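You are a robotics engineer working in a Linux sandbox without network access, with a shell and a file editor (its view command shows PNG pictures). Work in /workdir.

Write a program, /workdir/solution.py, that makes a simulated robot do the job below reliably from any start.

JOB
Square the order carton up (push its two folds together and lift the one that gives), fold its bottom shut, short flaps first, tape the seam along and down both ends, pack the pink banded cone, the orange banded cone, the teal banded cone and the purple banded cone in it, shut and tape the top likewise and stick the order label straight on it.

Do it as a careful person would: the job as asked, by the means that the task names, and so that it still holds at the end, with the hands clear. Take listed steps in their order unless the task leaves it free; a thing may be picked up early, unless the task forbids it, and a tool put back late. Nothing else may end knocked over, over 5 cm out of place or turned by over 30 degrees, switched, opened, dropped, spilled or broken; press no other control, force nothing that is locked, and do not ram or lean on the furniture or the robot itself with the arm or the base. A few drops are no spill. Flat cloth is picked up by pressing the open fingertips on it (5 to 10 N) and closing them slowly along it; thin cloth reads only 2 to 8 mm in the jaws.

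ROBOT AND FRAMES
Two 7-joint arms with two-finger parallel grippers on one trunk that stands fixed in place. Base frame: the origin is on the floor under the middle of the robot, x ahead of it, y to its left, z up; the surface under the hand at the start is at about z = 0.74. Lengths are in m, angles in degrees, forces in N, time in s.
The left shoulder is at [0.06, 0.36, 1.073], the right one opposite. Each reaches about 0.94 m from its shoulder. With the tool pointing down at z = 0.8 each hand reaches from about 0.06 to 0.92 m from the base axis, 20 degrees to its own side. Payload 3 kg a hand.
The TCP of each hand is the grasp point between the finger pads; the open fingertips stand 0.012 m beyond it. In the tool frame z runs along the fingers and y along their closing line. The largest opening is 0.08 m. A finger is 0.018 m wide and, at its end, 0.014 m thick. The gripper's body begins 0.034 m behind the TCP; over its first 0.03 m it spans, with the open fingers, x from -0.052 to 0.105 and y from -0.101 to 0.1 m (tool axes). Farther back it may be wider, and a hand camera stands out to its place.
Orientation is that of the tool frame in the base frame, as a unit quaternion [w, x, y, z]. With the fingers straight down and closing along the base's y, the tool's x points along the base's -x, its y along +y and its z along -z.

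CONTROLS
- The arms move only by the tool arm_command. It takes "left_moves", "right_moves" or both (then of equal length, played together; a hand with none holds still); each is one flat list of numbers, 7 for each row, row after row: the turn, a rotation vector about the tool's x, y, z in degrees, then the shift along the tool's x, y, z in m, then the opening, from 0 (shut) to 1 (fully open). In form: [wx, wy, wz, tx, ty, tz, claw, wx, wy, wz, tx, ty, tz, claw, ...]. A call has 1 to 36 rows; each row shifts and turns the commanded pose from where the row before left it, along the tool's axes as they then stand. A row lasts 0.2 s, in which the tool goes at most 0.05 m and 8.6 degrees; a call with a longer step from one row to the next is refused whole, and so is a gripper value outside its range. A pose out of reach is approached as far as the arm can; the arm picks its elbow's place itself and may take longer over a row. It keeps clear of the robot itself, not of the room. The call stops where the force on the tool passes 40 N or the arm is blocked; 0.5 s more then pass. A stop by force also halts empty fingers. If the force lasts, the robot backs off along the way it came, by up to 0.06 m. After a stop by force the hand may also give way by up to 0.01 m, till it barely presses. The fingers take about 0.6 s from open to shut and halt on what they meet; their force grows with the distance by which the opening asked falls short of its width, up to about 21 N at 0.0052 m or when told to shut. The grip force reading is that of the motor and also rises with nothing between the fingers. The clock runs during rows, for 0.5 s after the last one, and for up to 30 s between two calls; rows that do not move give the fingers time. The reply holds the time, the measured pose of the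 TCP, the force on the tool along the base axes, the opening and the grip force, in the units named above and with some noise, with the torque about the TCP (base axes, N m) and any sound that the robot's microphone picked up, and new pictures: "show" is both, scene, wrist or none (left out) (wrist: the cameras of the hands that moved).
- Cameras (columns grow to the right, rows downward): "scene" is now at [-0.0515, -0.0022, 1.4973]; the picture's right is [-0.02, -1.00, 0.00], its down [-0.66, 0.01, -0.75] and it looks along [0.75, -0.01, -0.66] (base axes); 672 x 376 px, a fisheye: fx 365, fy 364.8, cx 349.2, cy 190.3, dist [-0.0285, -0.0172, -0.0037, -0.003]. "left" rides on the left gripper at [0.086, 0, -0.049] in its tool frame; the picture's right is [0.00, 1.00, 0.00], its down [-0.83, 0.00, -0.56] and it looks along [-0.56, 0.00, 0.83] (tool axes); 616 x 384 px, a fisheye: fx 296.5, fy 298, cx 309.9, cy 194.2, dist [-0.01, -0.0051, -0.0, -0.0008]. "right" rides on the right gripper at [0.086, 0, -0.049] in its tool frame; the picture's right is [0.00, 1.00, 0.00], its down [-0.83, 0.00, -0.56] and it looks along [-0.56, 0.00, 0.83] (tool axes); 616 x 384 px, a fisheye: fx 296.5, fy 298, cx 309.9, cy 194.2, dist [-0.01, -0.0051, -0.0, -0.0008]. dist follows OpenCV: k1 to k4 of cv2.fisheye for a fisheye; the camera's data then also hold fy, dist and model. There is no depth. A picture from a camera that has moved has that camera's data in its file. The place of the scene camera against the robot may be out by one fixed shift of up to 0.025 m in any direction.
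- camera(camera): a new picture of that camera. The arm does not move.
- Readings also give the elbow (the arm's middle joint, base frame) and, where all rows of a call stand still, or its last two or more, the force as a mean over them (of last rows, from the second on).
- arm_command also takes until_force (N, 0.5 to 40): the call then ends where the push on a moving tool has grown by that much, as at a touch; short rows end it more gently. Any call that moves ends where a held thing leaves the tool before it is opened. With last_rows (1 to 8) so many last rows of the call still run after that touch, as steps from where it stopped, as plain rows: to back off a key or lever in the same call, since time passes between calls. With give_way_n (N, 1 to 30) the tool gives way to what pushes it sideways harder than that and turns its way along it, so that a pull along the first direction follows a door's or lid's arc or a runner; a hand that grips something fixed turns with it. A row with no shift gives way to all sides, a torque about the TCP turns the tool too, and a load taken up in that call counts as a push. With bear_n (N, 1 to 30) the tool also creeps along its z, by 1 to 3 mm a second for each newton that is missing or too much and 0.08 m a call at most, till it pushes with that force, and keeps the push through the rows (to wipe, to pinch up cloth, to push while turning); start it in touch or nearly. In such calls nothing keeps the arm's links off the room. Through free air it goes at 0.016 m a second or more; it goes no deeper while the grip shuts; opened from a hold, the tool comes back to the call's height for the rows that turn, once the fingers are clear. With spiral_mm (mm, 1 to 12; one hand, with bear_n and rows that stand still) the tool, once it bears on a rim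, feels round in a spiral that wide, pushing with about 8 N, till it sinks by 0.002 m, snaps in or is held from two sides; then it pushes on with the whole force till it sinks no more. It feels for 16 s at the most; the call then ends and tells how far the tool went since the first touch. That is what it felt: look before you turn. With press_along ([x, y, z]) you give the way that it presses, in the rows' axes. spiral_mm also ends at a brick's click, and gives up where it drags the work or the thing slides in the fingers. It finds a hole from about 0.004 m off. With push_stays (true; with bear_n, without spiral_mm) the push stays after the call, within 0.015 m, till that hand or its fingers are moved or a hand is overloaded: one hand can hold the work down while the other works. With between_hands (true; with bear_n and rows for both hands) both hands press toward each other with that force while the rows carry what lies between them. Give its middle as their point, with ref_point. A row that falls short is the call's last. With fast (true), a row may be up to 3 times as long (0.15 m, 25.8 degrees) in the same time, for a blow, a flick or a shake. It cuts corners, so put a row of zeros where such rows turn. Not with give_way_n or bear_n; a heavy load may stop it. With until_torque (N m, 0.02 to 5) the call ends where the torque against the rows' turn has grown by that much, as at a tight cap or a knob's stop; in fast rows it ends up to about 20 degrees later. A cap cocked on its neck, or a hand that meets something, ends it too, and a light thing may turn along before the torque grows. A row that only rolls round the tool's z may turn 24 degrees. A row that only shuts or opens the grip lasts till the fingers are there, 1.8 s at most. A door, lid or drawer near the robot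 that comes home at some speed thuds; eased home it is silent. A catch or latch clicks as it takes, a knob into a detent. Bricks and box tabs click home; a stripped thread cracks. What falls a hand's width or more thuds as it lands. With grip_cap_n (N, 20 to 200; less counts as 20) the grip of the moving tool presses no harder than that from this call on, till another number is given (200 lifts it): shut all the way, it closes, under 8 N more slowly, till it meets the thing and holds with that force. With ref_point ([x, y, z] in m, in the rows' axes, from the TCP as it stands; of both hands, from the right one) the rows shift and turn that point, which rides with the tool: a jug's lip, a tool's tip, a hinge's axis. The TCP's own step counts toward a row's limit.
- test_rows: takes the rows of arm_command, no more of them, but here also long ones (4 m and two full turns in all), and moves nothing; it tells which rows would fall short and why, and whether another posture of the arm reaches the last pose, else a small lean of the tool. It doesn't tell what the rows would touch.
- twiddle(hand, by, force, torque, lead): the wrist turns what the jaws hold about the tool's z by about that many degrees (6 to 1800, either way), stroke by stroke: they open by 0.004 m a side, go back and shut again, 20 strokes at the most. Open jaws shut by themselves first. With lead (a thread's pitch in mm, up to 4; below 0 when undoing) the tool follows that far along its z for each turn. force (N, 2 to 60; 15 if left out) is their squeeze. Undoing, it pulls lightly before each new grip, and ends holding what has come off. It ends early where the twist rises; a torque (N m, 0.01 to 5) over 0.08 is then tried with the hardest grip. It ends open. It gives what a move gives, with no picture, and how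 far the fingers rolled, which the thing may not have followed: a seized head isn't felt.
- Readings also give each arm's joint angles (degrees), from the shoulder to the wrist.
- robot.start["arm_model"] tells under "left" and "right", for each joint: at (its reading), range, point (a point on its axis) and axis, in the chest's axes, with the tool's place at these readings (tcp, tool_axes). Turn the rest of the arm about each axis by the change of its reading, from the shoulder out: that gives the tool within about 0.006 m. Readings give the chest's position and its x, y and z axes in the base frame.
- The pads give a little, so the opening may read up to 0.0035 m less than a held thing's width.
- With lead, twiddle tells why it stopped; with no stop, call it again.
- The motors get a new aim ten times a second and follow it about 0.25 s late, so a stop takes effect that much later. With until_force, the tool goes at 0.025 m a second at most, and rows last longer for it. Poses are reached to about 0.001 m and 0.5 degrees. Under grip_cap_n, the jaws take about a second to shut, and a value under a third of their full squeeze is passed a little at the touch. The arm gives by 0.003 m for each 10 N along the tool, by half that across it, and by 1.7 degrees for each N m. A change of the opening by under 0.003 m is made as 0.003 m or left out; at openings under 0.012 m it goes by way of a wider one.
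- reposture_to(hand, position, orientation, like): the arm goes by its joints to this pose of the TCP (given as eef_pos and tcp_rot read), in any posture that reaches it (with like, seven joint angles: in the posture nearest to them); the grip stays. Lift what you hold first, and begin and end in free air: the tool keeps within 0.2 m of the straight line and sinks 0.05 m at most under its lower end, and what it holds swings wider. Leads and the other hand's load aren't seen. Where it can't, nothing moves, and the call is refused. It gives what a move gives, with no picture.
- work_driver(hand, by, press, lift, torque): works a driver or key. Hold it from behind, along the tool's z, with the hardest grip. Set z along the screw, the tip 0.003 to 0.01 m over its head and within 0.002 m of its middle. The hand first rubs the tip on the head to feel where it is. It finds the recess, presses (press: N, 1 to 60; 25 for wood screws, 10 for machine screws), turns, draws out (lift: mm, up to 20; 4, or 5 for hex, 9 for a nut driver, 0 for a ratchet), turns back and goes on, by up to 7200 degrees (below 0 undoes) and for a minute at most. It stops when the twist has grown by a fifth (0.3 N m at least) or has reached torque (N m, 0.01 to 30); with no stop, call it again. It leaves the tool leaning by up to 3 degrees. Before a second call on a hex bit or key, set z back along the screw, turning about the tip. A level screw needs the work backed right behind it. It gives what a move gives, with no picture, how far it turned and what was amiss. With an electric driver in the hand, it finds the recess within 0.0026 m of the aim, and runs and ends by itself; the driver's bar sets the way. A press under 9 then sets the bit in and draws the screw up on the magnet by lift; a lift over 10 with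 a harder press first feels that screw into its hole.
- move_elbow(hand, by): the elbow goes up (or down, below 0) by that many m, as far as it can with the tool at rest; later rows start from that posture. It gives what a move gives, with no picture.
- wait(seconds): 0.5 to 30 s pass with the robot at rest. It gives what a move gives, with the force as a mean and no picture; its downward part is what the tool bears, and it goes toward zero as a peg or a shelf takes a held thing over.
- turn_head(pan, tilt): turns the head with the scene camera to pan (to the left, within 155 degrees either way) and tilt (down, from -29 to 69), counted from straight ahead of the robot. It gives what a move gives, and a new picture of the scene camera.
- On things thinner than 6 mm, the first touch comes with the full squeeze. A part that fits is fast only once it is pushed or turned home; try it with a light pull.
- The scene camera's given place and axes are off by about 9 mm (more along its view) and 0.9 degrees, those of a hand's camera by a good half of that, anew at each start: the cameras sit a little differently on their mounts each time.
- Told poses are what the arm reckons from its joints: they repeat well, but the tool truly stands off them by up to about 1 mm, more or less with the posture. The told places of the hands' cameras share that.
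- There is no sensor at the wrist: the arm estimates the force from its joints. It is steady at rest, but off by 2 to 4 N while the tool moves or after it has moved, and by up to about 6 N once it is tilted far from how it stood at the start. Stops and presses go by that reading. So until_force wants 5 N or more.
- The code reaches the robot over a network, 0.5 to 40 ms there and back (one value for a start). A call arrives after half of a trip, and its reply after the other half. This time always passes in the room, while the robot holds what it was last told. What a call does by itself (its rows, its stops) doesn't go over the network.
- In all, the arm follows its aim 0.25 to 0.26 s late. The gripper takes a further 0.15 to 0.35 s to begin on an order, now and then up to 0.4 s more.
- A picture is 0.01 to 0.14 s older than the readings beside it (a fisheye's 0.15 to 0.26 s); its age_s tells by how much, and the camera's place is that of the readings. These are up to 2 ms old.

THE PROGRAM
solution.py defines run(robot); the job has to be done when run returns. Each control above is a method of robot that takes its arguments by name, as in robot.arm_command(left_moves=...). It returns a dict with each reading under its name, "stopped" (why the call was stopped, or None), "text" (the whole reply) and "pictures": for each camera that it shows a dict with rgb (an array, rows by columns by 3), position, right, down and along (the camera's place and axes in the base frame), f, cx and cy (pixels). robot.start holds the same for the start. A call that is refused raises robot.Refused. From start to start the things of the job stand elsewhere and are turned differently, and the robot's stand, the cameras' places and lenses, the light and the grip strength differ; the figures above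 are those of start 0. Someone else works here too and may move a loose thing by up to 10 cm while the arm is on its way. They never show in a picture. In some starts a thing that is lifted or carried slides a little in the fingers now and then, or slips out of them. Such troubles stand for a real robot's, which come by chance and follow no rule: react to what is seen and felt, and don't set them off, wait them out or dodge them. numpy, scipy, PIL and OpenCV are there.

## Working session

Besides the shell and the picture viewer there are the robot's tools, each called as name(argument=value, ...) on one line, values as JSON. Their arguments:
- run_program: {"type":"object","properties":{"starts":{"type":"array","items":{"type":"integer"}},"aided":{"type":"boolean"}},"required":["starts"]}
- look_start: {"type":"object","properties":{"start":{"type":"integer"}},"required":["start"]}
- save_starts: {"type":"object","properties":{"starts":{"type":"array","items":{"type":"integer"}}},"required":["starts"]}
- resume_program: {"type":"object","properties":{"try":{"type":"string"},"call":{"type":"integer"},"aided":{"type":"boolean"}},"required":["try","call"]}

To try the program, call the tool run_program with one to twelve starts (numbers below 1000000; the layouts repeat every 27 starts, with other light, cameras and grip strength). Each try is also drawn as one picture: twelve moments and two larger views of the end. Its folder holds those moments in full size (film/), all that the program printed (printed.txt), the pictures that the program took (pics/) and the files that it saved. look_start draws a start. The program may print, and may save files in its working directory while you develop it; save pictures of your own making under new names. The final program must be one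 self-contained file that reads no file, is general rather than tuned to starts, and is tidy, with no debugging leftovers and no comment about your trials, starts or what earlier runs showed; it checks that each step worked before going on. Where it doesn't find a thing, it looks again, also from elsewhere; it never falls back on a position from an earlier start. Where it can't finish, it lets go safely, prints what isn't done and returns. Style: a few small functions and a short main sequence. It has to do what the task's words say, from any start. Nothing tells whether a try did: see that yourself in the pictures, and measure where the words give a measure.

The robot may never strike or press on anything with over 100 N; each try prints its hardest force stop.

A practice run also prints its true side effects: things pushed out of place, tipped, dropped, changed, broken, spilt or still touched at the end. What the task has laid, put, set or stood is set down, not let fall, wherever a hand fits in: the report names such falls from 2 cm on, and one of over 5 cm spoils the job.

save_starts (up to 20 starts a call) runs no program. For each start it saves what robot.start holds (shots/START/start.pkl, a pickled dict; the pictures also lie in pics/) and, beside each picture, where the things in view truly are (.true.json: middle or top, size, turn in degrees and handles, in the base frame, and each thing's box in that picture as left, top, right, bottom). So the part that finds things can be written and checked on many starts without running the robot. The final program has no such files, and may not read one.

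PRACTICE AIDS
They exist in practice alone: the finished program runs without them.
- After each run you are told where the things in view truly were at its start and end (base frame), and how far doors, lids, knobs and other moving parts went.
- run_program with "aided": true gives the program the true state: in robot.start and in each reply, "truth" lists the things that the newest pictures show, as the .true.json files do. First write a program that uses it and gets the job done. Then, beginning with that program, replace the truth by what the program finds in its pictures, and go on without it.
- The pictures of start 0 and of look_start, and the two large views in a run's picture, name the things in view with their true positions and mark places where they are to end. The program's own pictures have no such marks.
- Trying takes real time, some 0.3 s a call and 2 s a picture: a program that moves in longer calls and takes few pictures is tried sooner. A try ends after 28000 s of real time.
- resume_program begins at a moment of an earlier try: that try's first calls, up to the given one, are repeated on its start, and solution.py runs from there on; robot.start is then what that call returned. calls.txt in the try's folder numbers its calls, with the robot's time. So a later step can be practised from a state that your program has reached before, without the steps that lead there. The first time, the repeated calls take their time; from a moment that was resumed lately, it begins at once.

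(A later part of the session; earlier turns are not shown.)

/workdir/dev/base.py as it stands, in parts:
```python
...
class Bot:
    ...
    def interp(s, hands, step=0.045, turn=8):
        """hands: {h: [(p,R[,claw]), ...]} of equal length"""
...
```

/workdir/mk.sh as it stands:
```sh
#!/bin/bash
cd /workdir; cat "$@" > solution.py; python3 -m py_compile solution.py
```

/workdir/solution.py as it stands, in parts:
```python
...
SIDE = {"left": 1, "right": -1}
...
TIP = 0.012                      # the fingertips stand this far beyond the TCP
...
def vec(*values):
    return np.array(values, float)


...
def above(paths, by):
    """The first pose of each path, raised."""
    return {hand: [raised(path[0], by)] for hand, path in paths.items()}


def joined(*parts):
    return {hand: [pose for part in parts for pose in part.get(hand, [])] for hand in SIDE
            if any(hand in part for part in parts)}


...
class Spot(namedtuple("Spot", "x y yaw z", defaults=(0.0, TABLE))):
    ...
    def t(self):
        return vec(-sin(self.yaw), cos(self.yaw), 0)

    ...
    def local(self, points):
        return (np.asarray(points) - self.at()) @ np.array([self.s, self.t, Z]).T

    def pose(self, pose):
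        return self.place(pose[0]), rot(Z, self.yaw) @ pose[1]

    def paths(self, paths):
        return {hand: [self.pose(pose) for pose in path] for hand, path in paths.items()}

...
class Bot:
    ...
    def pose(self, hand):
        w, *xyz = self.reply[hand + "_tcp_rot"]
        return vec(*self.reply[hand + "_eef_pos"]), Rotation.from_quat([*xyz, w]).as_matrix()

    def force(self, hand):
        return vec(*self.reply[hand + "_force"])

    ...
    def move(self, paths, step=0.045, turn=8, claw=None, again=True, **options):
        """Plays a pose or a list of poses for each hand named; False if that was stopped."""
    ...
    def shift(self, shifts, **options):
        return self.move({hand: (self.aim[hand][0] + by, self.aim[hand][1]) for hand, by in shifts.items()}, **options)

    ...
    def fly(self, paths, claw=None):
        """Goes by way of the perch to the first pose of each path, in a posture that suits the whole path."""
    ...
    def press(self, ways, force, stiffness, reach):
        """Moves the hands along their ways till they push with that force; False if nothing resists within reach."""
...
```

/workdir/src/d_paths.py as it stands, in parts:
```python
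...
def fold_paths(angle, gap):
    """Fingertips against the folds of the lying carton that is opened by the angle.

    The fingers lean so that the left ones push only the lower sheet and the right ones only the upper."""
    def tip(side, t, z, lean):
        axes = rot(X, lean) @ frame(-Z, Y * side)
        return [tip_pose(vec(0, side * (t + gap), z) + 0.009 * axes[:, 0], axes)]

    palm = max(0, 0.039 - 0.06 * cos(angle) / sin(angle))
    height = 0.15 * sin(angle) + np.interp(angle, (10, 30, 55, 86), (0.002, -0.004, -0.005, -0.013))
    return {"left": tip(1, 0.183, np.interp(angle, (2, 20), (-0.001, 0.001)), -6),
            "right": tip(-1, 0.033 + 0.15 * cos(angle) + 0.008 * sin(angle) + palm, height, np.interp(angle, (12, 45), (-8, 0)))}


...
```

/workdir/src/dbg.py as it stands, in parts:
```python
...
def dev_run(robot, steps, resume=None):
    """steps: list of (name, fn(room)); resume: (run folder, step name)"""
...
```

```bash
cd /workdir; cat runs/078*/out.txt; cat src/f_seal.py
```

```text
== (-6, -8, 0.003, 0.007, 0.01) 202.2,2.6 F1,-1,-2 | -202.0,7.9 F-1,0,1 left =2.0@8.0 back =178.0@11.0 
lifted 189.6,1.7 F1,10,-1 | -187.7,17.5 F-1,-11,-1 left =2.0@10.0 back =178.0@17.0 
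g-11.0 189.7,1.7 F2,16,0 | -187.5,17.1 F-0,-18,-0 left =2.0@10.0 back =178.0@17.0 
g-13.0 189.8,1.6 F1,21,1 | -187.2,16.1 F-1,-23,1 left =2.0@10.0 back =178.0@17.0 
g-14.5 189.8,1.7 F2,23,1 | -186.8,16.3 F-0,-24,1 left =5.1@12.0 back =174.9@19.0 
== (-11, -8, 0.003, 0.007, 0.01) 201.9,1.9 F-3,-2,2 | -201.2,8.2 F-1,-1,2 left =2.0@8.0 back =178.0@11.0 
lifted 189.8,2.3 F0,12,2 | -187.2,16.7 F-1,-14,-1 left =2.0@10.0 back =178.0@17.0 
g-11.0 189.8,2.3 F-0,18,3 | -187.2,16.2 F-1,-19,-1 left =2.0@10.0 back =178.0@16.0 
g-13.0 190.0,2.3 F-1,24,3 | -186.7,16.3 F-0,-23,0 left =2.0@10.0 back =178.0@17.0 
g-14.5 190.0,2.4 F-0,26,3 | -186.6,16.0 F-1,-28,0 left =2.0@10.0 back =178.0@16.0 
g-16.0 190.2,2.4 F-1,30,4 | -186.4,15.5 F-0,-31,1 left =2.1@10.0 back =178.0@16.0 
g-17.5 190.1,2.1 F-2,33,6 | -186.6,15.2 F0,-33,1 left =2.1@10.0 back =177.9@16.0 
g-19.0 190.0,2.2 F-1,35,5 | -186.4,15.5 F0,-36,2 left =4.7@12.0 back =175.3@18.0 
== (-16, -8, 0.003, 0.007, 0.01) 200.8,3.0 F-2,-2,6 | -200.5,7.7 F-0,-1,1 left =2.0@8.0 back =178.0@11.0 
lifted 190.2,2.6 F-1,13,6 | -186.8,16.7 F-1,-12,-1 left =2.0@11.0 back =178.0@17.0 
g-11.0 190.2,2.6 F-2,18,6 | -186.7,16.2 F-1,-19,-1 left =2.0@11.0 back =178.0@17.0 
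g-13.0 190.3,2.5 F-3,22,6 | -186.6,16.3 F-1,-24,-0 left =2.0@11.0 back =178.0@17.0 
g-14.5 190.2,2.5 F-3,25,6 | -186.6,15.3 F-2,-29,-0 left =2.0@10.0 back =178.0@16.0 
g-16.0 190.2,2.5 F-4,27,7 | -186.2,15.1 F-1,-31,1 left =4.8@12.0 back =175.2@18.0 
== (-11, -14, 0.003, 0.005, 0.01) 202.1,2.0 F-1,-1,5 | -198.6,7.3 F-1,-2,3 left =2.0@8.0 back =178.0@11.0 
lifted 191.8,2.1 F-0,13,4 | -186.2,15.0 F-0,-16,-0 left =2.0@10.0 back =178.0@16.0 
g-11.0 191.7,2.1 F-1,20,4 | -186.0,14.9 F-0,-22,0 left =2.0@10.0 back =178.0@16.0 
g-13.0 191.8,2.2 F-1,24,4 | -186.1,14.3 F0,-28,2 left =2.0@10.0 back =178.0@16.0 
g-14.5 191.9,2.2 F-1,27,4 | -185.9,14.5 F0,-31,2 left =2.0@10.0 back =178.0@16.0 
g-16.0 192.0,2.2 F-0,29,3 | -185.8,14.2 F-0,-34,2 left =2.0@10.0 back =178.0@16.0 
g-17.5 192.1,2.2 F-1,34,4 | -185.3,13.9 F0,-36,3 left =4.4@11.0 back =175.6@17.0 
== (-11, -8, 0.003, 0.007, 0.025) 202.9,1.8 F-0,-1,5 | -198.5,7.6 F-1,0,1 left =2.0@8.0 back =178.0@11.0 
lifted 184.1,2.4 F1,-1,0 | -184.3,33.2 F-1,-1,-0 left =2.0@8.0 back =178.0@11.0 
g-11.0 181.8,2.1 F1,1,2 | -180.5,33.3 F-1,-2,-0 left =2.0@8.0 back =178.0@11.0 
g-13.0 179.2,2.2 F1,0,-1 | -178.7,33.1 F-2,-2,0 left =2.0@8.0 back =178.0@11.0 
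g-14.5 177.8,2.1 F0,2,4 | -177.0,33.4 F-2,-2,0 left =2.0@8.0 back =178.0@11.0 
g-16.0 175.3,2.1 F1,-1,-1 | -176.0,33.2 F-1,-2,0 left =2.0@8.0 back =178.0@11.0 
g-17.5 174.0,2.0 F1,0,2 | -174.8,33.2 F-1,-2,0 left =2.0@8.0 back =178.0@11.0 
g-19.0 173.2,2.0 F1,1,3 | -173.2,33.4 F-1,-2,-0 left =2.0@8.0 back =178.0@11.0 


PLACES = (0.02, 0.048), (-0.02, 0.016), (0.02, -0.016), (-0.02, -0.048)    # of the cones in the carton


def flap_angle(room, top, out, **options):
    """Finds the carton and how far its short or long upper flaps are folded inward."""
    return room.look("carton", flaps_shape(top, out), (-80, 110), **options).angle


def fold_short(room, top):
    """Folds the short flaps so far in that they stay level."""
    bot = room.bot
    for attempt in attempts("the short flaps would not stay folded", 4):
        angle, spot = flap_angle(room, top, X), room.spots["carton"]
        if angle > 85.5:
            return
        ready, most = short_pose(top, angle, 1, 0.012), 174 + 3 * attempt
        fold = [short_pose(top, a, 1) for a in [*np.linspace(angle, most, 15), most, most, most, 140, 120, 90]]
        bot.fly(spot.paths(pair(raised(ready, 0.035), ready, *fold[::4])), claw=1)
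        if bot.move(spot.paths(pair(ready)), until_force=10):
            bot.move(spot.paths(pair(*fold, raised(fold[-1], 0.1))), step=0.02)


def fold_long(room, top, angle):
    """Shuts the long flaps and leaves the right hand holding both of them down; False if something was in the way."""
    bot, spot = room.bot, room.spots["carton"]
    point, axes = long_pose(top, angle, 1, 0.015)
    fold = [long_pose(top, a, 1) for a in np.linspace(angle, 90, 12)] + [long_pose(top, 90, 1, -0.004)]
    across = [pin_pose(top, *place, 30, 0.002) for place in ((0, -0.039, 90), (0.045, -0.02, 100), (0.045, 0, 115))]
    bot.fly(spot.paths(joined(pair((point - 0.09 * axes[:, 2] + Z * 0.04, axes), *fold[::4]), {"right": across})), claw=1)
    if not (bot.move(spot.paths(pair((point, axes))), step=0.03) and bot.move(spot.paths(pair(*fold)), step=0.02)):
        return False
    bot.move(spot.paths({"left": [pin_pose(top, 0, 0.043, -90, 38, -0.008)], "right": across[:1]}), step=0.01)
    bot.move(spot.paths({"right": across[1:]}), step=0.01, turn=4)
    bot.move({"right": spot.pose(pin_pose(top, 0.045, 0, 115, 30, -0.011))}, step=0.005)
    bot.pinning = "right"
    bot.move(spot.paths({"left": [pin_pose(top, 0, t, -90, 38, up) for t, up in ((0.06, 0.03), (0.15, 0.12))]}))
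    return True


def take_gun(room):
    bot, hover = room.bot, handle_pose(0.22, 0.09)
    for _ in attempts("the tape gun could not be taken"):
        bot.fly(room.spots["gun"].paths({"left": [hover, handle_pose()]}), claw=0.8)
        spot = room.approach("gun", "left", lambda spot: spot.pose(hover))
        bot.move({"left": spot.pose(handle_pose(0.05))})
        if bot.move({"left": spot.pose(handle_pose())}, until_force=8) and 0.018 < bot.grip("left", 0) < 0.026:
            bot.move({"left": spot.pose(handle_pose(0.1))}, step=0.02)
            if bot.move({"left": spot.pose(handle_pose(0.3))}) and bot.opening("left") > 0.018:
                return
        bot.grip("left", 0.8)


def gun_slip(bot):
    """How far the gun has slid and drooped in the left hand, as the camera there sees its roll of tape."""
    picture, (point, axes) = bot.picture("left"), bot.pose("left")

    def score(tries, size):
        turns = Rotation.from_euler("y", tries[:, 2:3], degrees=True).as_matrix() @ axes.T
        hubs, width = HUB + tries[:, None, :3] * [1, 1, 0], 0.0002 + 0.006 * size
        band, beside = (point + np.hstack([ring(hubs, 0.038 + way, 72), ring(hubs, 0.0535 - way, 72)]) @ turns
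                        for way in (width, -width))
        step = np.linalg.norm(picture.sample(band) - picture.sample(beside), axis=-1)
        marks = step / (step + 0.3) + picture.sample(band, "tape")
        return np.nansum(marks, 1) / (np.isfinite(marks).sum(1) + 5)

    best = anneal(score, vec(-0.03, -0.004, -5, 0), vec(0.03, 0.004, 35, 0), 2000)
    must(bot.opening("left") > 0.018 and score(best[None], 0.3)[0] > 0.8, "the tape gun is not in the hand")
    return {"slide": best[0], "droop": best[2]}


def put_gun(room):
    bot, spot = room.bot, room.spots["gun"]
    bot.fly(spot.paths({"left": [handle_pose(0.3), handle_pose()]}))
    ahead = -gun_slip(bot)["slide"]
    bot.move({"left": spot.pose(handle_pose(0.11, ahead))})
    bot.move({"left": spot.pose(handle_pose(0.001, ahead))}, step=0.01)
    bot.grip("left", 0.8)
    bot.shift({"left": Z * 0.1})


class Taping:
    """The tape gun in the left hand at the carton's upper seam."""

    def __init__(self, room, top):
        self.bot, self.spot, self.top = room.bot, room.spots["carton"], top
        self.grasp, self.shut, self.pry = gun_slip(self.bot), self.bot.opening("left"), 0

    def roll(self, *places, step=0.005, turn=8):
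        poses = [self.spot.pose(roller_pose(self.top, *place, **self.grasp, pry=self.pry)) for place in places]
        self.bot.heard = ""
        must(self.bot.move({"left": poses}, step=step, turn=turn) and self.bot.opening("left") > 0.018, "the tape run broke off")
        return self.bot.heard

    def along_wall(self, way, places, effort):
        """Twists the roller onto an end wall, a little harder wherever the tape is not heard to go on."""
        self.pry = (3.5 + effort) * way
        for place in places:
            for _ in range(3):
                if "rip" in self.roll(place):
                    break
                self.pry += 1.5 * way

    def onto_top(self):
        """Takes the roller over the near corner and finds the height at which it bears on the flaps."""
        self.roll((-0.12, 0.008, -3), (-0.117, 0.019, -3))
        self.pry = (self.bot.opening("left") - self.shut) / PRYING
        self.roll((-0.099, 0.019, -3))
        must(self.bot.press({"left": -Z}, 7.9, 2850, 0.022), "the roller found no carton")
        sunk = self.bot.aim["left"][0][2] - self.spot.z - roller_pose(self.top, 0, 0.01, -3, **self.grasp)[0][2]
        self.spot, self.pry = self.spot.shifted(z=sunk), (self.bot.opening("left") - self.shut) / PRYING


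def run_tape(room, top, effort):
    """Rolls tape up the near wall, along the seam and down the far wall, and cuts it by tipping the gun."""
    bot, spot = room.bot, room.spots["carton"]
    way_in = (-0.02, 0.06, 0, 0.16), (-0.06, 0.04, 0, 0.04), (-0.135, 0.03, -3), (-0.135, -0.05, -3)
    side_pin = [spot.pose(pin_pose(top, 0, -0.058, 90, 38, up)) for up in (0.02, -0.011)]
    bot.fly(spot.paths({"left": [roller_pose(top, *place) for place in (*way_in, (0, 0.01, 15), FAR_END[-1])]}))
    gun = Taping(room, top)
    gun.roll(*way_in, step=0.045)
    gun.along_wall(1, NEAR_END, effort)
    gun.onto_top()
    gun.roll((-0.075, 0.01, 5))
    bot.move({"right": [raised(bot.aim["right"], 0.025), side_pin[0]]})
    bot.move({"right": side_pin[1]}, step=0.01)
    gun.roll((0, 0.01, 12), (0.104, 0.009, 25), step=0.008)
    gun.roll((0.118, 0.014, 35), (0.129, 0.008, 47), (0.129, -0.012, 58))
    gun.along_wall(-1, FAR_END, effort)
    any("snap" in gun.roll((0.121, -0.05, lean), turn=3) for lean in (40, 35, 30))
    gun.roll((0.145, -0.05, 40))
    gun.roll((0.145, 0.05, 25), (0.02, 0.08, 0, 0.16), step=0.02)


def taped(room, pictures, points):
    """Whether the pictures show tape at all these points of the carton."""
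    seen = np.nan_to_num([picture.sample(room.spots["carton"].place(points), "tape") for picture in pictures])
    return seen.max(0).mean() > 0.85


def tape_on_top(room, top):
    return taped(room, room.pictures, lattice(np.linspace(-0.095, 0.095, 12), (-0.006, 0.006), top + 0.002))


def tape_down_end(room, top, end):
    """Whether the tape runs down the far (end 1) or near (-1) wall; its gloss can hide it from one side."""
    spot, pictures = room.spots["carton"], []
    leg = [vec(0.109 * end, t, top - depth) for t in (-0.006, 0.006) for depth in (0.012, 0.03, 0.048)]
    for s, t, up in ((0.195, 0.01, 0.03), (0.21, 0.06, 0.1), (0.18, -0.01, 0.01)):
        view = spot.pose((vec(s * end, t, top + up), frame(-Z, Y)))
        room.bot.fly({"left": [raised(view, 0.1), view]}, claw=0)
        room.bot.move({"left": view})
        pictures.append(room.bot.picture("left"))
        if taped(room, pictures, leg):
            return True
    return False


def seal(room, top):
    """Shuts and tapes the carton's upper end, short flaps first."""
    bot, begun = room.bot, False
    for attempt in attempts("the seam could not be taped", 4):
        angle = 40 if begun else flap_angle(room, top, Y)
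        if angle < 30:
            fold_short(room, top)
        if fold_long(room, top, angle) and (begun or flap_angle(room, top, Y, hands=["left"], reach=0.03) > 70):
            take_gun(room)
            with suppress(Failed):
                run_tape(room, top, 4 * attempt)
            bot.pinning, begun = None, True
            put_gun(room)
            room.look("carton", shut_shape(top))
            if tape_on_top(room, top) and all(tape_down_end(room, top, end) for end in (-1, 1)):
                return
        bot.pinning = None


def turn_over(room):
    """Turns the carton bottom down, onto a place where its top can be sealed."""
    top = sealing(UPRIGHT)
    need = Need(joined(top.paths, FLIPPING.paths), top.body, top.yaws)
    for _ in attempts("the carton could not be turned over"):
        if transport(room, room.plan(need, room.spots["carton"])[0], 0.117, -180):
            break
        room.look("carton", shut_shape(INVERTED))
    bring(room, top, flaps_shape(UPRIGHT, Y), lambda goal: carry(room, goal, UPRIGHT), room.spots["carton"])


def splay(room):
    """Bends the top flaps outward, out of the packing hand's way."""
    bot, spot = room.bot, room.spots["carton"]
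    for pose, most, rest in ((long_pose, -105, -50), (short_pose, -60, -20)):
        ready = pose(UPRIGHT, 0, -1, 0.008)
        bend = [pose(UPRIGHT, angle, -1) for angle in [*range(0, most - 1, -15), most + 20, rest]]
        bot.fly(spot.paths(pair(raised(ready, 0.07), *bend[::3])), claw=1)
        bot.move(spot.paths(pair(ready, *bend, raised(bend[-1], 0.08))), step=0.02)
    must(flap_angle(room, UPRIGHT, Y) < -35, "the top flaps would not stay open")


def pack(room, colour, place):
    """Stands a cone at that place (s, t) in the carton."""
    bot, (axes, pose) = room.bot, packing_poses(*place)
    for _ in attempts("the %s cone could not be packed" % colour):
        spot = room.spots["carton"]
        pick_cone(room, colour, 0.086, [rot(Z, spot.yaw) @ axes], spot)
        if put_cone(bot, spot.pose(pose), 0.56, 0.21):
            del room.spots[colour]
            return


def take_label(room):
    """Peels the label off its feeder by the end that stands proud."""
    bot, end = room.bot, vec(-0.053, 0, 0.082)
    for _ in attempts("the label could not be taken"):
        path = [label_pose(end + off, 35) for off in (Z * 0.1 - X * 0.06, -X * 0.05, 0)]
        bot.fly(joined(room.spots["label"].paths({"right": path}), room.spots["carton"].paths({"right": lay_path()})), claw=0.4)
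        spot = room.approach("label", "right", lambda spot: spot.pose(path[0]))
        bot.move({"right": spot.pose(path[1])})
        bot.move({"right": spot.pose(path[2])}, step=0.01)
        bot.grip("right", 0)
        bot.move({"right": [spot.pose(label_pose(end + (s, 0, z), 35)) for s, z in ((-0.01, 0.01), (-0.03, 0.05))]}, step=0.005)
        bot.move({"right": spot.pose(label_pose(end + (-0.05, 0, 0.19), 35))}, step=0.01)
        if bot.opening("right") > 0.0002:
            return


def stick_label(room):
    """Rolls the label down on the carton's top, beside the tape, and presses it on."""
    bot = room.bot
    room.spots["lane"] = room.spots["label"]
    spot = bring(room, LABELLING, shut_shape(UPRIGHT), lambda goal: transport(room, goal, 0.09), room.spots["carton"])
    take_label(room)
    lay = lay_path()
    bot.move(spot.paths({"right": [raised(lay[0], 0.07), raised(lay[0], 0.02)]}), step=0.02, turn=4)
    bot.move(spot.paths({"right": lay}), step=0.005)
    bot.grip("right", 0.2)
    away = [label_pose(vec(s, -0.037, UPRIGHT + z), dip) for s, z, dip in ((-0.055, 0.036, 52), (-0.075, 0.042, 55), (-0.09, 0.062, 55))]
    bot.move(spot.paths({"right": away}), step=0.005)
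    taps = [spot.pose(tip_pose(vec(s, -0.037, UPRIGHT + 0.004), frame(-Z, -Y))) for s in (0.04, 0, -0.04)]
    bot.move({"right": [spot.pose(raised(away[-1], 0.04)), raised(taps[0], 0.06)]}, claw=0)
    for tap in taps:
        bot.move({"right": [raised(bot.aim["right"], 0.02), raised(tap, 0.015), tap]}, step=0.01)
        bot.press({"right": -Z}, 10, 3300, 0.012)
    room.spots["label"] = spot.shifted(0, -0.037)
    stuck = room.look("label", stuck_shape).spot
    must(stuck.near(room.spots["carton"].shifted(0, -0.037), 0.03, 6), "the label is not straight")
```

```bash
cd /workdir; cat src/b_see.py; cat src/dbg.py
```

```text
# ---------------------------------------------------------------- pictures

HUES = {"pink": (19, 13, 0.3), "orange": (-34, 11, 0.5), "teal": (182, 35, 0.15), "purple": (55, 25, 0.18),
        "red": (-7, 11, 0.4), "tape": (-60, 12, 0.55), "card": (-63, 8, 0.28), "wood": (-46, 9, 0.15)}
WOOD = vec(4.88, 4.67, 4.44)     # log of the table's colour in neutral light
FINGER_ROW = 292                 # the fingers hide what is below this row of a hand's picture


def blur(image, width):
    return cv2.GaussianBlur(np.asarray(image, np.float32), (0, 0), width)


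def level_grid(z, step, xs=(0.25, 1.0), ys=(-0.75, 0.7)):
    x, y = np.meshgrid(np.arange(*xs, step), np.arange(*ys, step), indexing="ij")
    return np.stack([x, y, np.full_like(x, z)], -1)


class Picture:
    """A fisheye picture; mount is the camera's true turn and shift from its told place, white its colour cast."""

    def __init__(self, data, mount, white):
        self.data, self.layers = data, {}
        self.colour = (np.log(np.asarray(data["rgb"], np.float32) + 4) - white).astype(np.float32)
        axes = np.array([data["right"], data["down"], data["along"]], float).T
        self.eye = np.array(data["position"]) + axes @ mount[3:]
        self.axes = axes @ Rotation.from_rotvec(mount[:3]).as_matrix()

    def pixels(self, points):
        seen = ((np.asarray(points) - self.eye) @ self.axes).astype(np.float32)
        radius = np.hypot(seen[..., :1], seen[..., 1:2]) + 1e-9
        angle = np.minimum(np.arctan2(radius, seen[..., 2:]), 1.5)
        stretch = np.polyval(np.float32([*self.data["dist"][::-1], 1]), angle * angle)
        focal, centre = np.float32([[self.data["f"], self.data["fy"]], [self.data["cx"], self.data["cy"]]])
        return centre + focal * seen[..., :2] * (angle * stretch / radius)

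    @staticmethod
    def read(image, pixels):
        """The image's values at the pixels; nan where it shows nothing of the room."""
        flat = np.resize(pixels, (pixels.size // 2000 + 1, 1000, 2))
        values = cv2.remap(image[:FINGER_ROW], flat, None, cv2.INTER_LINEAR, borderValue=[np.nan] * 4)
        return values.reshape(flat.size // 2, -1)[:pixels.size // 2].reshape(pixels.shape[:-1] + image.shape[2:])

    def sample(self, points, name=None):
        return self.read(self.colour if name is None else self.mask(name), self.pixels(points))

    def mask(self, name):
        if name not in self.layers:
            red, green, blue = cv2.split(blur(self.colour, 0.8))
            depth, hue = cv2.cartToPolar(red - green, blue - green, angleInDegrees=True)
            if name in HUES:
                middle, width, least = HUES[name]
                mask = (np.abs((hue - middle + 180) % 360 - 180) < width) & (depth > least)
            else:
                mask = (depth < 0.2) & (green > WOOD[1] + 0.25 if name == "white" else green < WOOD[1] + 0.25)
            self.layers[name] = blur(mask, 0.8)
        return self.layers[name]

    def contrast(self, lines, width):
        """How strong an edge lies along each line (points on the last axis but one), from 0 to 1."""
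        if width not in self.layers:
            self.layers[width] = [slope * width for slope in np.gradient(blur(self.colour, width), axis=(1, 0))]
        pixels = self.pixels(lines)
        along, middles = np.diff(pixels, axis=-2), (pixels[..., 1:, :] + pixels[..., :-1, :]) / 2
        along /= np.linalg.norm(along, axis=-1, keepdims=True) + 1e-6
        rightward, downward = (self.read(slope, middles) for slope in self.layers[width])
        strength = np.linalg.norm((rightward * along[..., 1:] - downward * along[..., :1]).mean(-2), axis=-1)
        return strength / (strength + 0.1)


def grain(picture, grid, width):
    """The table's grain on the grid, how it changes with the camera's mount, and where it is seen."""
    rays, grey = grid - picture.eye, np.nan_to_num(picture.sample(grid).mean(-1))
    wood = (-rays[..., 2] > 0.6 * np.linalg.norm(rays, axis=-1)) & (np.abs(grey - WOOD.mean()) < 0.55)
    wood &= blur(np.nan_to_num(picture.sample(grid, "wood")), 1) > 0.5
    wood = ndimage.binary_erosion(wood, iterations=3)
    fine = [blur(grey * wood, w) / (blur(wood, w) + 1e-6) for w in (width, 3 * width)]
    slope = np.stack(np.gradient(fine[0] - fine[1], grid[1, 0, 0] - grid[0, 0, 0]), -1)
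    pull = np.dstack([slope, -(slope * rays[..., :2]).sum(-1) / rays[..., 2]])
    change = -np.dstack([np.cross(rays, pull) @ picture.axes, pull @ picture.axes])
    return fine[0] - fine[1], change, wood & (blur(wood, 1.5 * width) > 0.9)


def calibrate(bot, shots):
    """Finds the hand cameras' colour casts and true mounts from the table in the shots (hand, camera's data)."""
    hands, prior = list(SIDE), np.tile([1 / 0.008] * 3 + [1 / 0.005] * 3, 2) ** 2
    for hand in hands:
        table = level_grid(TABLE, 0.01, (0.45, 0.8), (-0.7, 0.5))
        colours = [Picture(data, np.zeros(6), 0).sample(table) for owner, data in shots if owner == hand]
        bot.white[hand] = np.nanmedian(colours, (0, 1, 2)) - WOOD
    for step, width in [(0.006, 1.5)] * 4 + [(0.004, 1.0)] * 5 + [(0.003, 0.8)] * 5:
        grid = level_grid(TABLE, step)
        maps = [(hands.index(hand), *grain(Picture(data, bot.mount[hand], bot.white[hand]), grid, width))
                for hand, data in shots]
        mounts = np.concatenate([bot.mount[hand] for hand in hands])
        normal, side = np.diag(prior), -prior * mounts
        for (a, fine_a, change_a, seen_a), (b, fine_b, change_b, seen_b) in combinations(maps, 2):
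            both = seen_a & seen_b
            error, jacobian = (fine_a - fine_b)[both], np.zeros((both.sum(), 12))
            jacobian[:, 6 * a:6 * a + 6] += change_a[both]
            jacobian[:, 6 * b:6 * b + 6] -= change_b[both]
            weight = 0.02 / (0.012 ** 2 + error ** 2)
            normal, side = normal + jacobian.T * weight @ jacobian, side - jacobian.T @ (weight * error)
        bot.mount.update(zip(hands, (mounts + 1.6 * np.linalg.solve(normal, side)).reshape(2, 6)))


# ---------------------------------------------------------------- shapes

FLAP, LEAFLET_SLOPE = 0.075, 0.51
UPRIGHT, INVERTED = 0.123, 0.197               # height of the upper flaps' hinges, either way up
Shape = namedtuple("Shape", "patches lines")   # points of each colour, and edges, in a thing's own frame
Fit = namedtuple("Fit", "spot angle cover sharpness")


def anneal(score, low, high, count):
    """The best (x, y, yaw, angle) between low and high by score(tries, size), where size shrinks from 1."""
    random = np.random.default_rng(1)
    tries = random.uniform(low, high, (count, 4))
    for size in 0.72 ** np.arange(13):
        best = tries[np.argsort(-score(tries, size))[:int(4 + 50 * size)]]
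        steps = random.normal(size=(420, 4)) * [0.012, 0.012, 8, 12] * size
        tries = np.vstack([best, np.clip(np.resize(best, steps.shape) + steps, low, high)])
        tries[-80:, 3] = random.uniform(low[3], high[3], 80)
    return best[0]


def spread_out(points, tries):
    """Points of a thing's own frame at each of the tries."""
    turns = Rotation.from_euler("z", -tries[:, 2:3], degrees=True).as_matrix()
    return (points @ turns + np.insert(tries[:, None, :2], 2, TABLE, -1)).astype(np.float32)


def match(pictures, shapes, tries, width):
    """Score, colour cover and edge sharpness of tries of a shape that is given at the angles 0, 90 and 180."""
    along, across = cos(tries[:, 3]), sin(tries[:, 3])
    weights = np.column_stack([1 + along - across, 2 * across, 1 - along - across]) / 2

    def placed(parts):
        points = (weights @ np.reshape(parts, (3, -1))).reshape(len(tries), -1, 3)
        return spread_out(points, tries).reshape((len(tries),) + np.shape(parts)[1:])

    def tally(values, even):
        seen = (~np.isnan(values)).sum((0, 2))
        return np.nansum(values - even, (0, 2)) / values.shape[2], np.nansum(values, (0, 2)) / np.maximum(seen, 1)

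    patches = {name: placed([shape.patches[name] for shape in shapes]) for name in shapes[0].patches}
    score, cover = np.mean([tally(np.array([picture.sample(points, name) for picture in pictures]), 0.25)
                            for name, points in patches.items()], 0)
    if not width:
        return score, cover, 0 * cover
    lines = placed([shape.lines for shape in shapes])
    edge, sharpness = tally(np.array([picture.contrast(lines, width) for picture in pictures]), 0.2)
    return score * min(1, width / 4) + 2 * edge, cover, sharpness


def locate(pictures, shape, guess, spread, angles=(0, 0)):
    """Where shape(angle) best fits the pictures, within spread (x, y, yaw) of the guess."""
    shapes = [shape(angle) for angle in (0, 90, 180)]
    low, high = vec(*vec(*guess[:3]) - spread, angles[0]), vec(*vec(*guess[:3]) + spread, angles[1])

    def score(tries, size):
        return match(pictures, shapes, tries, 0 if size == 1 else 4 if size > 0.3 else 2 if size > 0.1 else 1)[0]

    best = anneal(score, low, high, int(np.clip(np.prod((high - low) / [0.02, 0.02, 20, 30] + 1), 1500, 9000)))
    _, cover, sharpness = match(pictures, shapes, best[None], 1)
    return Fit(Spot(*best[:3]), best[3], cover[0], sharpness[0])


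def outline(*corners, piece=0.04):
    """A run of straight edges, cut into lines of four points."""
    lines = []
    for a, b in zip(corners, corners[1:]):
        knots = np.linspace(a, b, max(1, round(np.linalg.norm(np.subtract(a, b)) / piece)) + 1)
        lines += [np.linspace(p, q, 4) for p, q in zip(knots, knots[1:])]
    return lines


def ring(centre, radius, count=8):
    angles = np.arange(count)[:, None] * 360 / count
    return centre + radius * (X * cos(angles) + Y * sin(angles))


def circle(centre, radius):
    points = ring(centre, radius, 18)
    return [np.roll(points, -n, 0)[:4] for n in range(0, 18, 3)]


def lattice(xs, ys, z):
    return [vec(x, y, z) for x in xs for y in ys]


def rectangle(xs, ys, z):
    return outline(*[vec(xs[i], ys[j], z) for i, j in ((0, 0), (1, 0), (1, 1), (0, 1), (0, 0))])


def cone_shape(colour):
    yarn = np.vstack([ring(Z * 0.084, 0.013), ring(Z * 0.07, 0.014), ring(Z * 0.008, 0.018)])
    return lambda _: Shape({colour: yarn}, circle(Z * 0.085, 0.0165) + circle(Z * 0.095, 0.004))


def gun_shape(_):
    """The tape gun on its side, from the middle of its roller."""
    hub = vec(-0.105, 0.0588, 0.055)
    return Shape({"red": [*ring(hub, 0.028), *lattice(np.linspace(-0.27, -0.18, 4), (0.027, 0.039), 0.04)]},
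                 circle(hub, 0.038) + circle(hub, 0.0535) + rectangle((-0.292, -0.166), (0.022, 0.044), 0.042))


def label_shape(_):
    """The label on its feeder."""
    white = lattice((-0.05, -0.038, 0, 0.025, 0.05), (-0.032, 0.032), 0.075)
    slate = lattice((-0.015, 0.02, 0.05), (-0.049, 0.049), 0.075) + lattice([0.07], (-0.04, 0, 0.04), 0.075)
    return Shape({"white": white, "slate": slate}, rectangle((-0.057, 0.057), (-0.038, 0.038), 0.075))


def leaflet_shape(_):
    """The standing leaflet's face, from the middle of its foot."""
    def face(t, height):
        return vec(LEAFLET_SLOPE * height, t, height)
    white = [face(t, 0.006) for t in np.linspace(-0.2, 0.2, 9)] + [face(t, h) for t in (-0.2, 0.2) for h in (0.05, 0.1, 0.15)]
    table = lattice([-0.012], np.linspace(-0.2, 0.2, 9), 0) + lattice([0], (-0.225, 0.225), 0)
    return Shape({"white": white, "wood": table},
                 outline(face(-0.21, 0.2), face(-0.21, 0), face(0.21, 0), face(0.21, 0.2)))


def table_shape(_):
    """The table's front edge."""
    return Shape({"wood": lattice((0.01, 0.03, 0.06), np.linspace(-0.7, 0.45, 12), 0)},
                 outline(-0.7 * Y, 0.45 * Y, piece=0.06))


def lying_shape(angle):
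    """The carton on its long wall, opened by that angle, from the middle of its flat outline."""
    left = vec(0, 0.182, 0.003)
    ridge = left + 0.152 * (Z * sin(angle) - Y * cos(angle)) + Z * 0.004
    right = ridge - Y * 0.212
    card = [a + (b - a) * k + X * s for a, b in ((left, ridge), (ridge, right)) for k in (0.08, 0.5, 0.92)
            for s in (-0.125, -0.04, 0.04, 0.125)]
    rim = [corner + X * s for s, corners in ((0.135, (left, ridge, right)), (-0.135, (right, ridge, left))) for corner in corners]
    return Shape({"card": card}, outline(*rim, rim[0]))


def corners(angle, height, out=0.0):
    """The corners of the standing carton whose walls meet at that angle."""
    across = X * cos(angle) + Y * sin(angle)
    return [X * (0.107 + out) * s + across * (0.077 + out) * t + Z * height for s, t in ((1, 1), (-1, 1), (-1, -1), (1, -1))]


def walls(angle, height):
    """The standing carton's upright folds and its foot."""
    foot = corners(angle, 0, 0.001)
    card = [corner + Z * z for corner in corners(angle, 0, -0.015) for z in (0.02, height / 2, height - 0.02)]
    posts = [line for corner in foot for line in outline(corner, corner + Z * height, piece=0.06)]
    return Shape({"card": card}, outline(*foot, foot[0], piece=0.07) + posts)


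def tube_shape(top):
    """The carton on end with its flaps straight up, its walls meeting at the angle."""
    def shape(angle):
        a, b, c, d = corners(angle, top + FLAP)
        card, lines = walls(angle, top)
        for start, end, lower in ((a, b, 0), (b, c, 0.004), (c, d, 0), (d, a, 0.004)):
            lines = lines + outline(start * 0.98 + end * 0.02 - Z * lower, end * 0.98 + start * 0.02 - Z * lower, piece=0.1)
        return Shape(card, lines)
    return shape


def flaps_shape(top, out):
    """The squared carton with its short (out is X) or long (out is Y) upper flaps folded inward by the angle."""
    def shape(angle):
        (card, lines), rim = walls(90, top), corners(90, top + 0.001, 0.001)
        lines = lines + outline(*rim, rim[0], piece=0.07)
        for way in (out, -out):
            hinge = way * [0.107, 0.077, 0] + Z * (top - 0.004 * abs(way[0]))
            along, flap = np.cross(Z, way) * [0.104, 0.073, 0], FLAP * (Z * cos(angle) - way * sin(angle))
            lines = lines + outline(hinge + along, hinge + along + flap, hinge - along + flap, hinge - along)
        return Shape(card, lines)
    return shape


def shut_shape(top):
    """The carton with its upper flaps shut."""
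    card, lines = walls(90, top)
    rim = corners(90, top + 0.001, 0.001)
    return lambda _: Shape(card, lines + outline(*rim, rim[0]))


def stuck_shape(_):
    """The label on the carton's top."""
    white = lattice((-0.05, -0.038, 0, 0.025, 0.05), (-0.032, 0.032), UPRIGHT + 0.003)
    return Shape({"white": white}, rectangle((-0.057, 0.057), (-0.038, 0.038), UPRIGHT + 0.003))

# ---- debugging
import pickle, sys, time, os, traceback
np.set_printoptions(precision=4, suppress=True, linewidth=220)
TRUTH = {}; SEEN = {}; LOG = open('log.txt', 'w'); NPIC = [0]; NCALL = [0]
def log(*a): print(*a, file=LOG, flush=True)
def where(k=2):
    f = sys._getframe(k); names = []
    while f and f.f_code.co_name != 'run':
        if f.f_code.co_name not in ('call', 'dcall', 'move', 'shift', 'dmove', '<lambda>', '<listcomp>', '<dictcomp>', 'dev_run', 'dlocate', 'dplan', 'grip', '<genexpr>'): names.append(f.f_code.co_name)
        f = f.f_back
    return '/'.join(names[::-1][-2:])
_move, _call, _picture, _locate, _plan = Bot.move, Bot.call, Bot.picture, locate, Room.plan
fmt = lambda s: '%.0f,%.0f,%.1f' % (s[0] * 1000, s[1] * 1000, s[2])
def note(rep):
    for t in rep.get('truth') or []:
        if isinstance(t, dict): TRUTH[t['name']] = t
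def dcall(self, control, **a):
    NCALL[0] += 1
    try: r = _call(self, control, **a)
    except Exception as e: log('REFUSED', where(), control, str(e)[:150]); raise
    for l in self.reply['text'].split('\n'):
        if 'out of reach' in l: log('  SHORT', where(), l[:6], l[l.find('row'):][:110])
    if control == 'reposture_to' and (self.reply['stopped'] or np.abs(np.subtract(a['like'], self.reply[a['hand'] + '_joint angles'])).max() > 25):
        log('  swing', a['hand'], np.round(a['like']), 'got', np.round(self.reply[a['hand'] + '_joint angles']), self.reply['stopped'] or '')
    return r
def dmove(self, paths, *a, **k):
    r = _move(self, paths, *a, **k); rep = self.reply; w = where(); s = '[%d %.0f] %s' % (NCALL[0], rep['clock'], w); bad = not r
    for h, path in paths.items():
        q, Q = path[-1] if isinstance(path, list) else path; p, R = self.pose(h)
        ang = np.degrees(np.linalg.norm(Rotation.from_matrix(R.T @ Q).as_rotvec()))
        s += ' | %s %s e%s a%.0f F%s o%.0f' % (h[0], ','.join('%.0f' % v for v in p * 1000), ','.join('%.0f' % v for v in (p - q) * 1000), ang, ','.join('%.0f' % v for v in self.force(h)), self.opening(h) * 1000)
        if ('run_tape' in w or 'roll' in w) and h == 'left': s += ' T%.2f O%.1f' % (vec(*rep['left_torque']) @ R[:, 2], self.opening(h) * 1000)
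        if ang > 4 or np.linalg.norm(p - q) > .015: s += ' !q' + ','.join('%.0f' % v for v in rep[h + '_joint angles']); bad = True
    heard = [l[:60] for l in rep['text'].split('\n') if l.startswith('heard')]
    if bad or heard or not ('fly' in w or 'clear' in w.split('/')[-1:] or 'survey' in w): log(s.replace('-0,', '0,').replace('-0 ', '0 '), ('STOP ' + rep['stopped'][:70]) if rep['stopped'] else '', *heard)
    return r
def dpicture(self, hand):
    self.call('wait', seconds=0.5); NCALL[0] += 1
    rep = self.robot.camera(camera=hand); data = rep['pictures'][hand]; TRUTH.clear(); note(rep); NPIC[0] += 1
    for n, t in TRUTH.items():
        if n in ('order label', 'label feeder', 'red tape gun') or 'banded cone' in n:
            v = vec(*t['centre'], t.get('yaw', 0) / 1000 * ('cone' not in n), t.get('tilt', 0) / 1000) * 1000
            if n in SEEN and np.abs(v - SEEN[n]).max() > 4 and not (n == 'red tape gun' and self.opening('left') < .03): log('  MOVED', where(), n, np.round(SEEN[n]), np.round(v))
            if not (n == 'red tape gun' and self.opening('left') < .03): SEEN[n] = v
    pickle.dump(dict(data=data, mount=self.mount[hand], white=self.white[hand], truth=dict(TRUTH), hand=hand), open('p%03d_%s_%s.pkl' % (NPIC[0], where().replace('/', '.'), hand), 'wb'))
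    p = Picture(data, self.mount[hand], self.white[hand]); p.truth = dict(TRUTH); p.n = NPIC[0]; return p
def true_carton(T):
    P = {k: np.array(t['centre'] if 'wall' in n else t['pivot']) for k in ('left', 'right', 'front', 'back') for n, t in T.items() if n.startswith('order carton ' + k) and ('flap' in n or 'centre' in t)}
    A = [unit(t['axis']) for n, t in T.items() if 'flap' in n and n.split()[2] in ('front', 'back')]
    C = [(P[a] + P[b]) / 2 for a, b in (('left', 'right'), ('front', 'back')) if a in P and b in P]
    return fmt([*C[-1][:2], (np.degrees(np.arctan2(A[0][1], A[0][0])) + 60) % 180 - 60]) if C and A else '?'
def dlocate(pictures, shape, guess, spread, angles=(0, 0)):
    f = _locate(pictures, shape, guess, spread, angles); T = {}
    for p in pictures: T.update(getattr(p, 'truth', {}))
    w = where(); c = 'carton' if any('card' == k for k in shape(0).patches) else ''
    log('  fit', w, [getattr(p, 'n', 0) for p in pictures if hasattr(p, 'n')], *shape(0).patches, fmt(f.spot), 'a%.0f c%.2f s%.2f' % f[1:], 'guess', fmt(guess), *(['true', true_carton(T), ' '.join('%s=%.0f' % (''.join(x[0] for x in n[13:].split()), t['now']) for n, t in sorted(T.items()) if 'now' in t and abs(t['now']) > 1.5)] if c and T else []))
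    if hasattr(pictures[0], 'n'): pickle.dump(dict(pics=[p.n for p in pictures], lines=[f.spot.place(l) for l in shape(f.angle).lines], fit=(tuple(f.spot), *f[1:]), guess=tuple(guess), spread=spread, angles=angles, shape=(shape.__qualname__.split('.')[0], {k: c.cell_contents for k, c in zip(shape.__code__.co_freevars, shape.__closure__ or ()) if k in ('top', 'out')})), open('f%03d.pkl' % pictures[-1].n, 'wb'))
    return f
def dplan(self, *a):
    s, c = _plan(self, *a); log('  plan', where(), fmt(s), 'cost %.2f here %.2f' % (c(s), c(self.spots['carton']))); return s, c
Bot.move, Bot.call, Bot.picture, locate, Room.plan = dmove, dcall, dpicture, dlocate, dplan
_slip = gun_slip
def gun_slip(bot):
    r = _slip(bot); log('  slip %.1f mm %.1f deg grip %.1f' % (r['slide'] * 1000, r['droop'], bot.reply['left_finger_force'])); return r
_taped = taped
def taped(room, pictures, points):
    r = _taped(room, pictures, points); P = room.spots['carton'].place(points)
    log('  taped', where(), [p.n for p in pictures], r, ''.join('%d' % min(9, v * 10) for v in np.nan_to_num([p.sample(P, 'tape') for p in pictures]).max(0)))
    pickle.dump((pictures[0].n, tuple(room.spots['carton']), points), open('tape%03d.pkl' % pictures[0].n, 'wb')); return r
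_attempts = attempts; ONCE = []
def attempts(what, count=3):
    for k in _attempts(what, count):
        if k: log('AGAIN', what)
        if k and any(w in what for w in ONCE): raise Failed('debug stop')
        yield k
def dev_run(robot, steps, resume=None):
    """steps: list of (name, fn(room)); resume: (run folder, step name)"""
    if resume:
        st = pickle.load(open('/workdir/runs/%s/st_%s.pkl' % resume, 'rb')); start = dict(robot.start)
        robot.start.update({k: v for k, v in pickle.load(open('/workdir/shots/0/start.pkl', 'rb')).items() if k not in start})
    bot = Bot(robot); room = Room(bot)
    if resume:
        bot.aim, bot.claw, bot.mount, bot.white, NCALL[0], NPIC[0] = st['bot']; room.spots = {k: Spot(*v) for k, v in st['spots'].items()}; room.__dict__.update(st['more'])
        steps = steps[[n for n, _ in steps].index(resume[1]):]
    for name, fn in steps:
        pickle.dump(dict(bot=(bot.aim, bot.claw, bot.mount, bot.white, NCALL[0], NPIC[0]), spots={k: tuple(v) for k, v in room.spots.items()}, more={k: v for k, v in room.__dict__.items() if k in ('angle',)}), open('st_%s.pkl' % name, 'wb'))
        log('=====', name, 'after call', NCALL[0])
        try: fn(room)
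        except Exception as e: log(traceback.format_exc()[-500:]); print('FAILED', name, repr(e)[:100]); return
```

```bash
cd /workdir; cat > /tmp/t2.py <<'EOF'
def wall(room):
    rep = room.bot.robot.camera(camera='scene'); NCALL[0] += 1; T = {t['name']: t for t in rep.get('truth') or [] if isinstance(t, dict)}
    spot = room.spots['carton']
    return ' '.join('%s=%.1f@%.0f,%.0f' % (n[13:18], t['now'], *spot.local(t['centre'])[1:] * 1000) for n, t in T.items() if 'wall' in n and 'now' in t)
def state(room, tag):
    bot, spot = room.bot, room.spots['carton']
    L = lambda h: ','.join('%.1f' % v for v in spot.local(bot.pose(h)[0] + TIP * bot.pose(h)[1][:, 2])[1:] * 1000) + ' F' + ','.join('%.0f' % v for v in bot.force(h) @ np.c_[spot.s, spot.t, Z]) + ' T%.1f' % (vec(*bot.reply[h + '_torque']) @ spot.s)
    print(tag, L('left'), '|', L('right'), wall(room), (bot.reply['stopped'] or '')[:30], file=OUT, flush=True)
OUT = open('out.txt', 'w')
def probe(room):
    bot, angle = room.bot, 2
    spot = room.spots["carton"]
    ready, touch = spot.paths(fold_paths(angle, 0.01)), spot.paths(fold_paths(angle, 0))
    bot.fly(joined(above(ready, 0.12), ready, spot.paths(fold_paths(85, 0))), claw=1)
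    bot.move(above(ready, 0.008), step=0.03)
    bot.move(ready, step=0.001); bot.move(touch, step=0.004); state(room, 'touch')
    bot.press({"left": -spot.t, "right": spot.t}, 28, 2900, 0.03); state(room, 'pressed')
    pressed = (bot.aim["right"][0] - touch["right"][0][0]) @ spot.t
    for a in [*(angle + (86 - angle) * np.linspace(0, 1, 25) ** 1.5)[1:], 89, 92, 95]:
        ok = bot.move(spot.paths(fold_paths(a, np.interp(a - angle, (6, 23), (-pressed, -0.007)))), step=0.003); state(room, 'a%.0f' % a)
        if not ok: break
    bot.move({"right": spot.paths(fold_paths(55, 0.012))["right"]}, step=0.008)
    bot.shift({hand: (spot.t * side + Z) * 0.02 for hand, side in SIDE.items()}, step=0.006); state(room, 'end')
STEPS = [('open', slide_flat), ('probe', probe)]
def run(robot): dev_run(robot, STEPS, ('077_start119', 'probe'))
EOF
sed -i 's/np.interp(angle, (2, 20), (-0.001, 0.001)), -6)/0.002, -6)/' src/d_paths.py; ./mk.sh src/[a-z]_*.py src/dbg.py /tmp/t2.py; cat /tmp/res.sh; grep -n "=====" runs/077*/log.txt runs/078*/log.txt; tail -3 solution.py
```

```text
#!/bin/bash
# usage: res.sh steps-file run step   -> builds solution.py for a resume, prints the call number
cd /workdir; sed "s/dev_run(robot, STEPS)/dev_run(robot, STEPS, ('$2', '$3'))/" $1 > /tmp/t_res.py; ./mk.sh src/[a-z]_*.py src/dbg.py /tmp/t_res.py; grep "===== $3" runs/$2/log.txt
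runs/077_start119/log.txt:1:===== open after call 71
runs/077_start119/log.txt:14:===== probe after call 98
runs/078_start119/log.txt:1:===== probe after call 98
    bot.shift({hand: (spot.t * side + Z) * 0.02 for hand, side in SIDE.items()}, step=0.006); state(room, 'end')
STEPS = [('open', slide_flat), ('probe', probe)]
def run(robot): dev_run(robot, STEPS, ('077_start119', 'probe'))
```

resume_program(try="077_start119", call=98, aided=true)

```text
start 119: the program ran to its end; ended at 222 s after 69 calls; force stops 1, the hardest at 41 N; side effects: none; picture: runs/079_start119/film.png
truly, at the start (base frame, m): pink banded cone middle [0.427, -0.252, 0.787], turned 176.0 degrees; order carton inside top [0.495, 0.058, 0.819], turned -60.0 degrees; orange banded cone middle [0.565, -0.37, 0.787], turned -93.0 degrees; teal banded cone middle [0.516, -0.248, 0.787], turned 4.0 degrees; purple banded cone middle [0.46, -0.337, 0.787], turned -170.0 degrees; order label middle [0.713, -0.316, 0.815], turned -71.0 degrees; order carton left bottom flap middle [0.445, 0.064, 0.748], turned to 0.0 degrees (shut 90.0, open 0.0); order carton front bottom flap middle [0.457, 0.036, 0.742], turned to -0.0 degrees (shut 90.0, open 0.0); order carton back bottom flap middle [0.532, -0.094, 0.751], turned to 0.0 degrees (shut 90.0, open 0.0); order carton left wall middle [0.528, 0.112, 0.748], turned to 2.0 degrees (shut 90.0, open 0.0); order carton back wall middle [0.617, -0.044, 0.751], turned to 178.0 degrees (shut 90.0, open 0.0); order carton right bottom flap middle [0.55, -0.118, 0.744], turned to -0.0 degrees (shut 90.0, open 0.0); order carton left top flap middle [0.61, 0.159, 0.748], turned to 0.0 degrees (shut 90.0, open 0.0); order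 carton front top flap middle [0.629, 0.135, 0.742], turned to -0.0 degrees (shut 90.0, open 0.0); order carton back top flap middle [0.703, 0.005, 0.751], turned to 0.0 degrees (shut 90.0, open 0.0); red tape gun middle [0.617, 0.289, 0.769], turned 0.0 degrees
truly, at the end (base frame, m): pink banded cone middle [0.625, -0.47, 0.787], turned 177.0 degrees; order carton inside top [0.5, -0.008, 0.818], turned -108.0 degrees; orange banded cone middle [0.445, -0.547, 0.787], turned -92.0 degrees; teal banded cone middle [0.554, -0.569, 0.787], turned 3.0 degrees; purple banded cone middle [0.514, -0.47, 0.787], turned -171.0 degrees; order label middle [0.713, -0.316, 0.815], turned -71.0 degrees; order carton left wall middle [0.564, 0.013, 0.78], turned to 27.5 degrees (shut 90.0, open 0.0); order carton left top flap middle [0.655, -0.016, 0.78], turned to 0.0 degrees (shut 90.0, open 0.0); order carton right wall middle [0.5, -0.189, 0.777], turned to 27.5 degrees (shut 90.0, open 0.0); order carton back wall middle [0.512, -0.151, 0.815], turned to 152.5 degrees (shut 90.0, open 0.0); order carton left bottom flap middle [0.474, 0.042, 0.78], turned to 0.0 degrees (shut 90.0, open 0.0); order carton right bottom flap middle [0.41, -0.16, 0.777], turned to -0.0 degrees (shut 90.0, open 0.0); order carton back bottom flap middle [0.418, -0.122, 0.815], turned to 0.0 degrees (shut 90.0, open 0.0); order carton right top flap middle [0.591, -0.218, 0.777], turned to 0.0 degrees (shut 90.0, open 0.0); order carton back top flap middle [0.606, -0.181, 0.815], turned to 0.0 degrees (shut 90.0, open 0.0); order carton front top flap middle [0.647, -0.055, 0.742], turned to 0.4 degrees (shut 90.0, open 0.0)
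truly, parts that move: order carton left bottom flap turns from 90 (shut) to 0 (open) degrees: 0 at the start, 0 to 0 on the way, 0 at the end; order carton front bottom flap turns from 90 (shut) to 0 (open) degrees: -0 at the start, -0 to 0.1 on the way, 0.1 at the end; order carton back bottom flap turns from 90 (shut) to 0 (open) degrees: 0 at the start, 0 to 0 on the way, 0 at the end; order carton left wall turns from 90 (shut) to 0 (open) degrees: 2 at the start, 2 to 72 on the way, 27.5 at the end; order carton back wall turns from 90 (shut) to 0 (open) degrees: 178 at the start, 108 to 178 on the way, 152.5 at the end; order carton right bottom flap turns from 90 (shut) to 0 (open) degrees: -0 at the start, -0 to -0 on the way, -0 at the end; order carton left top flap turns from 90 (shut) to 0 (open) degrees: 0 at the start, 0 to 0 on the way, 0 at the end; order carton front top flap turns from 90 (shut) to 0 (open) degrees: -0 at the start, -0 to 0.4 on the way, 0.4 at the end
```

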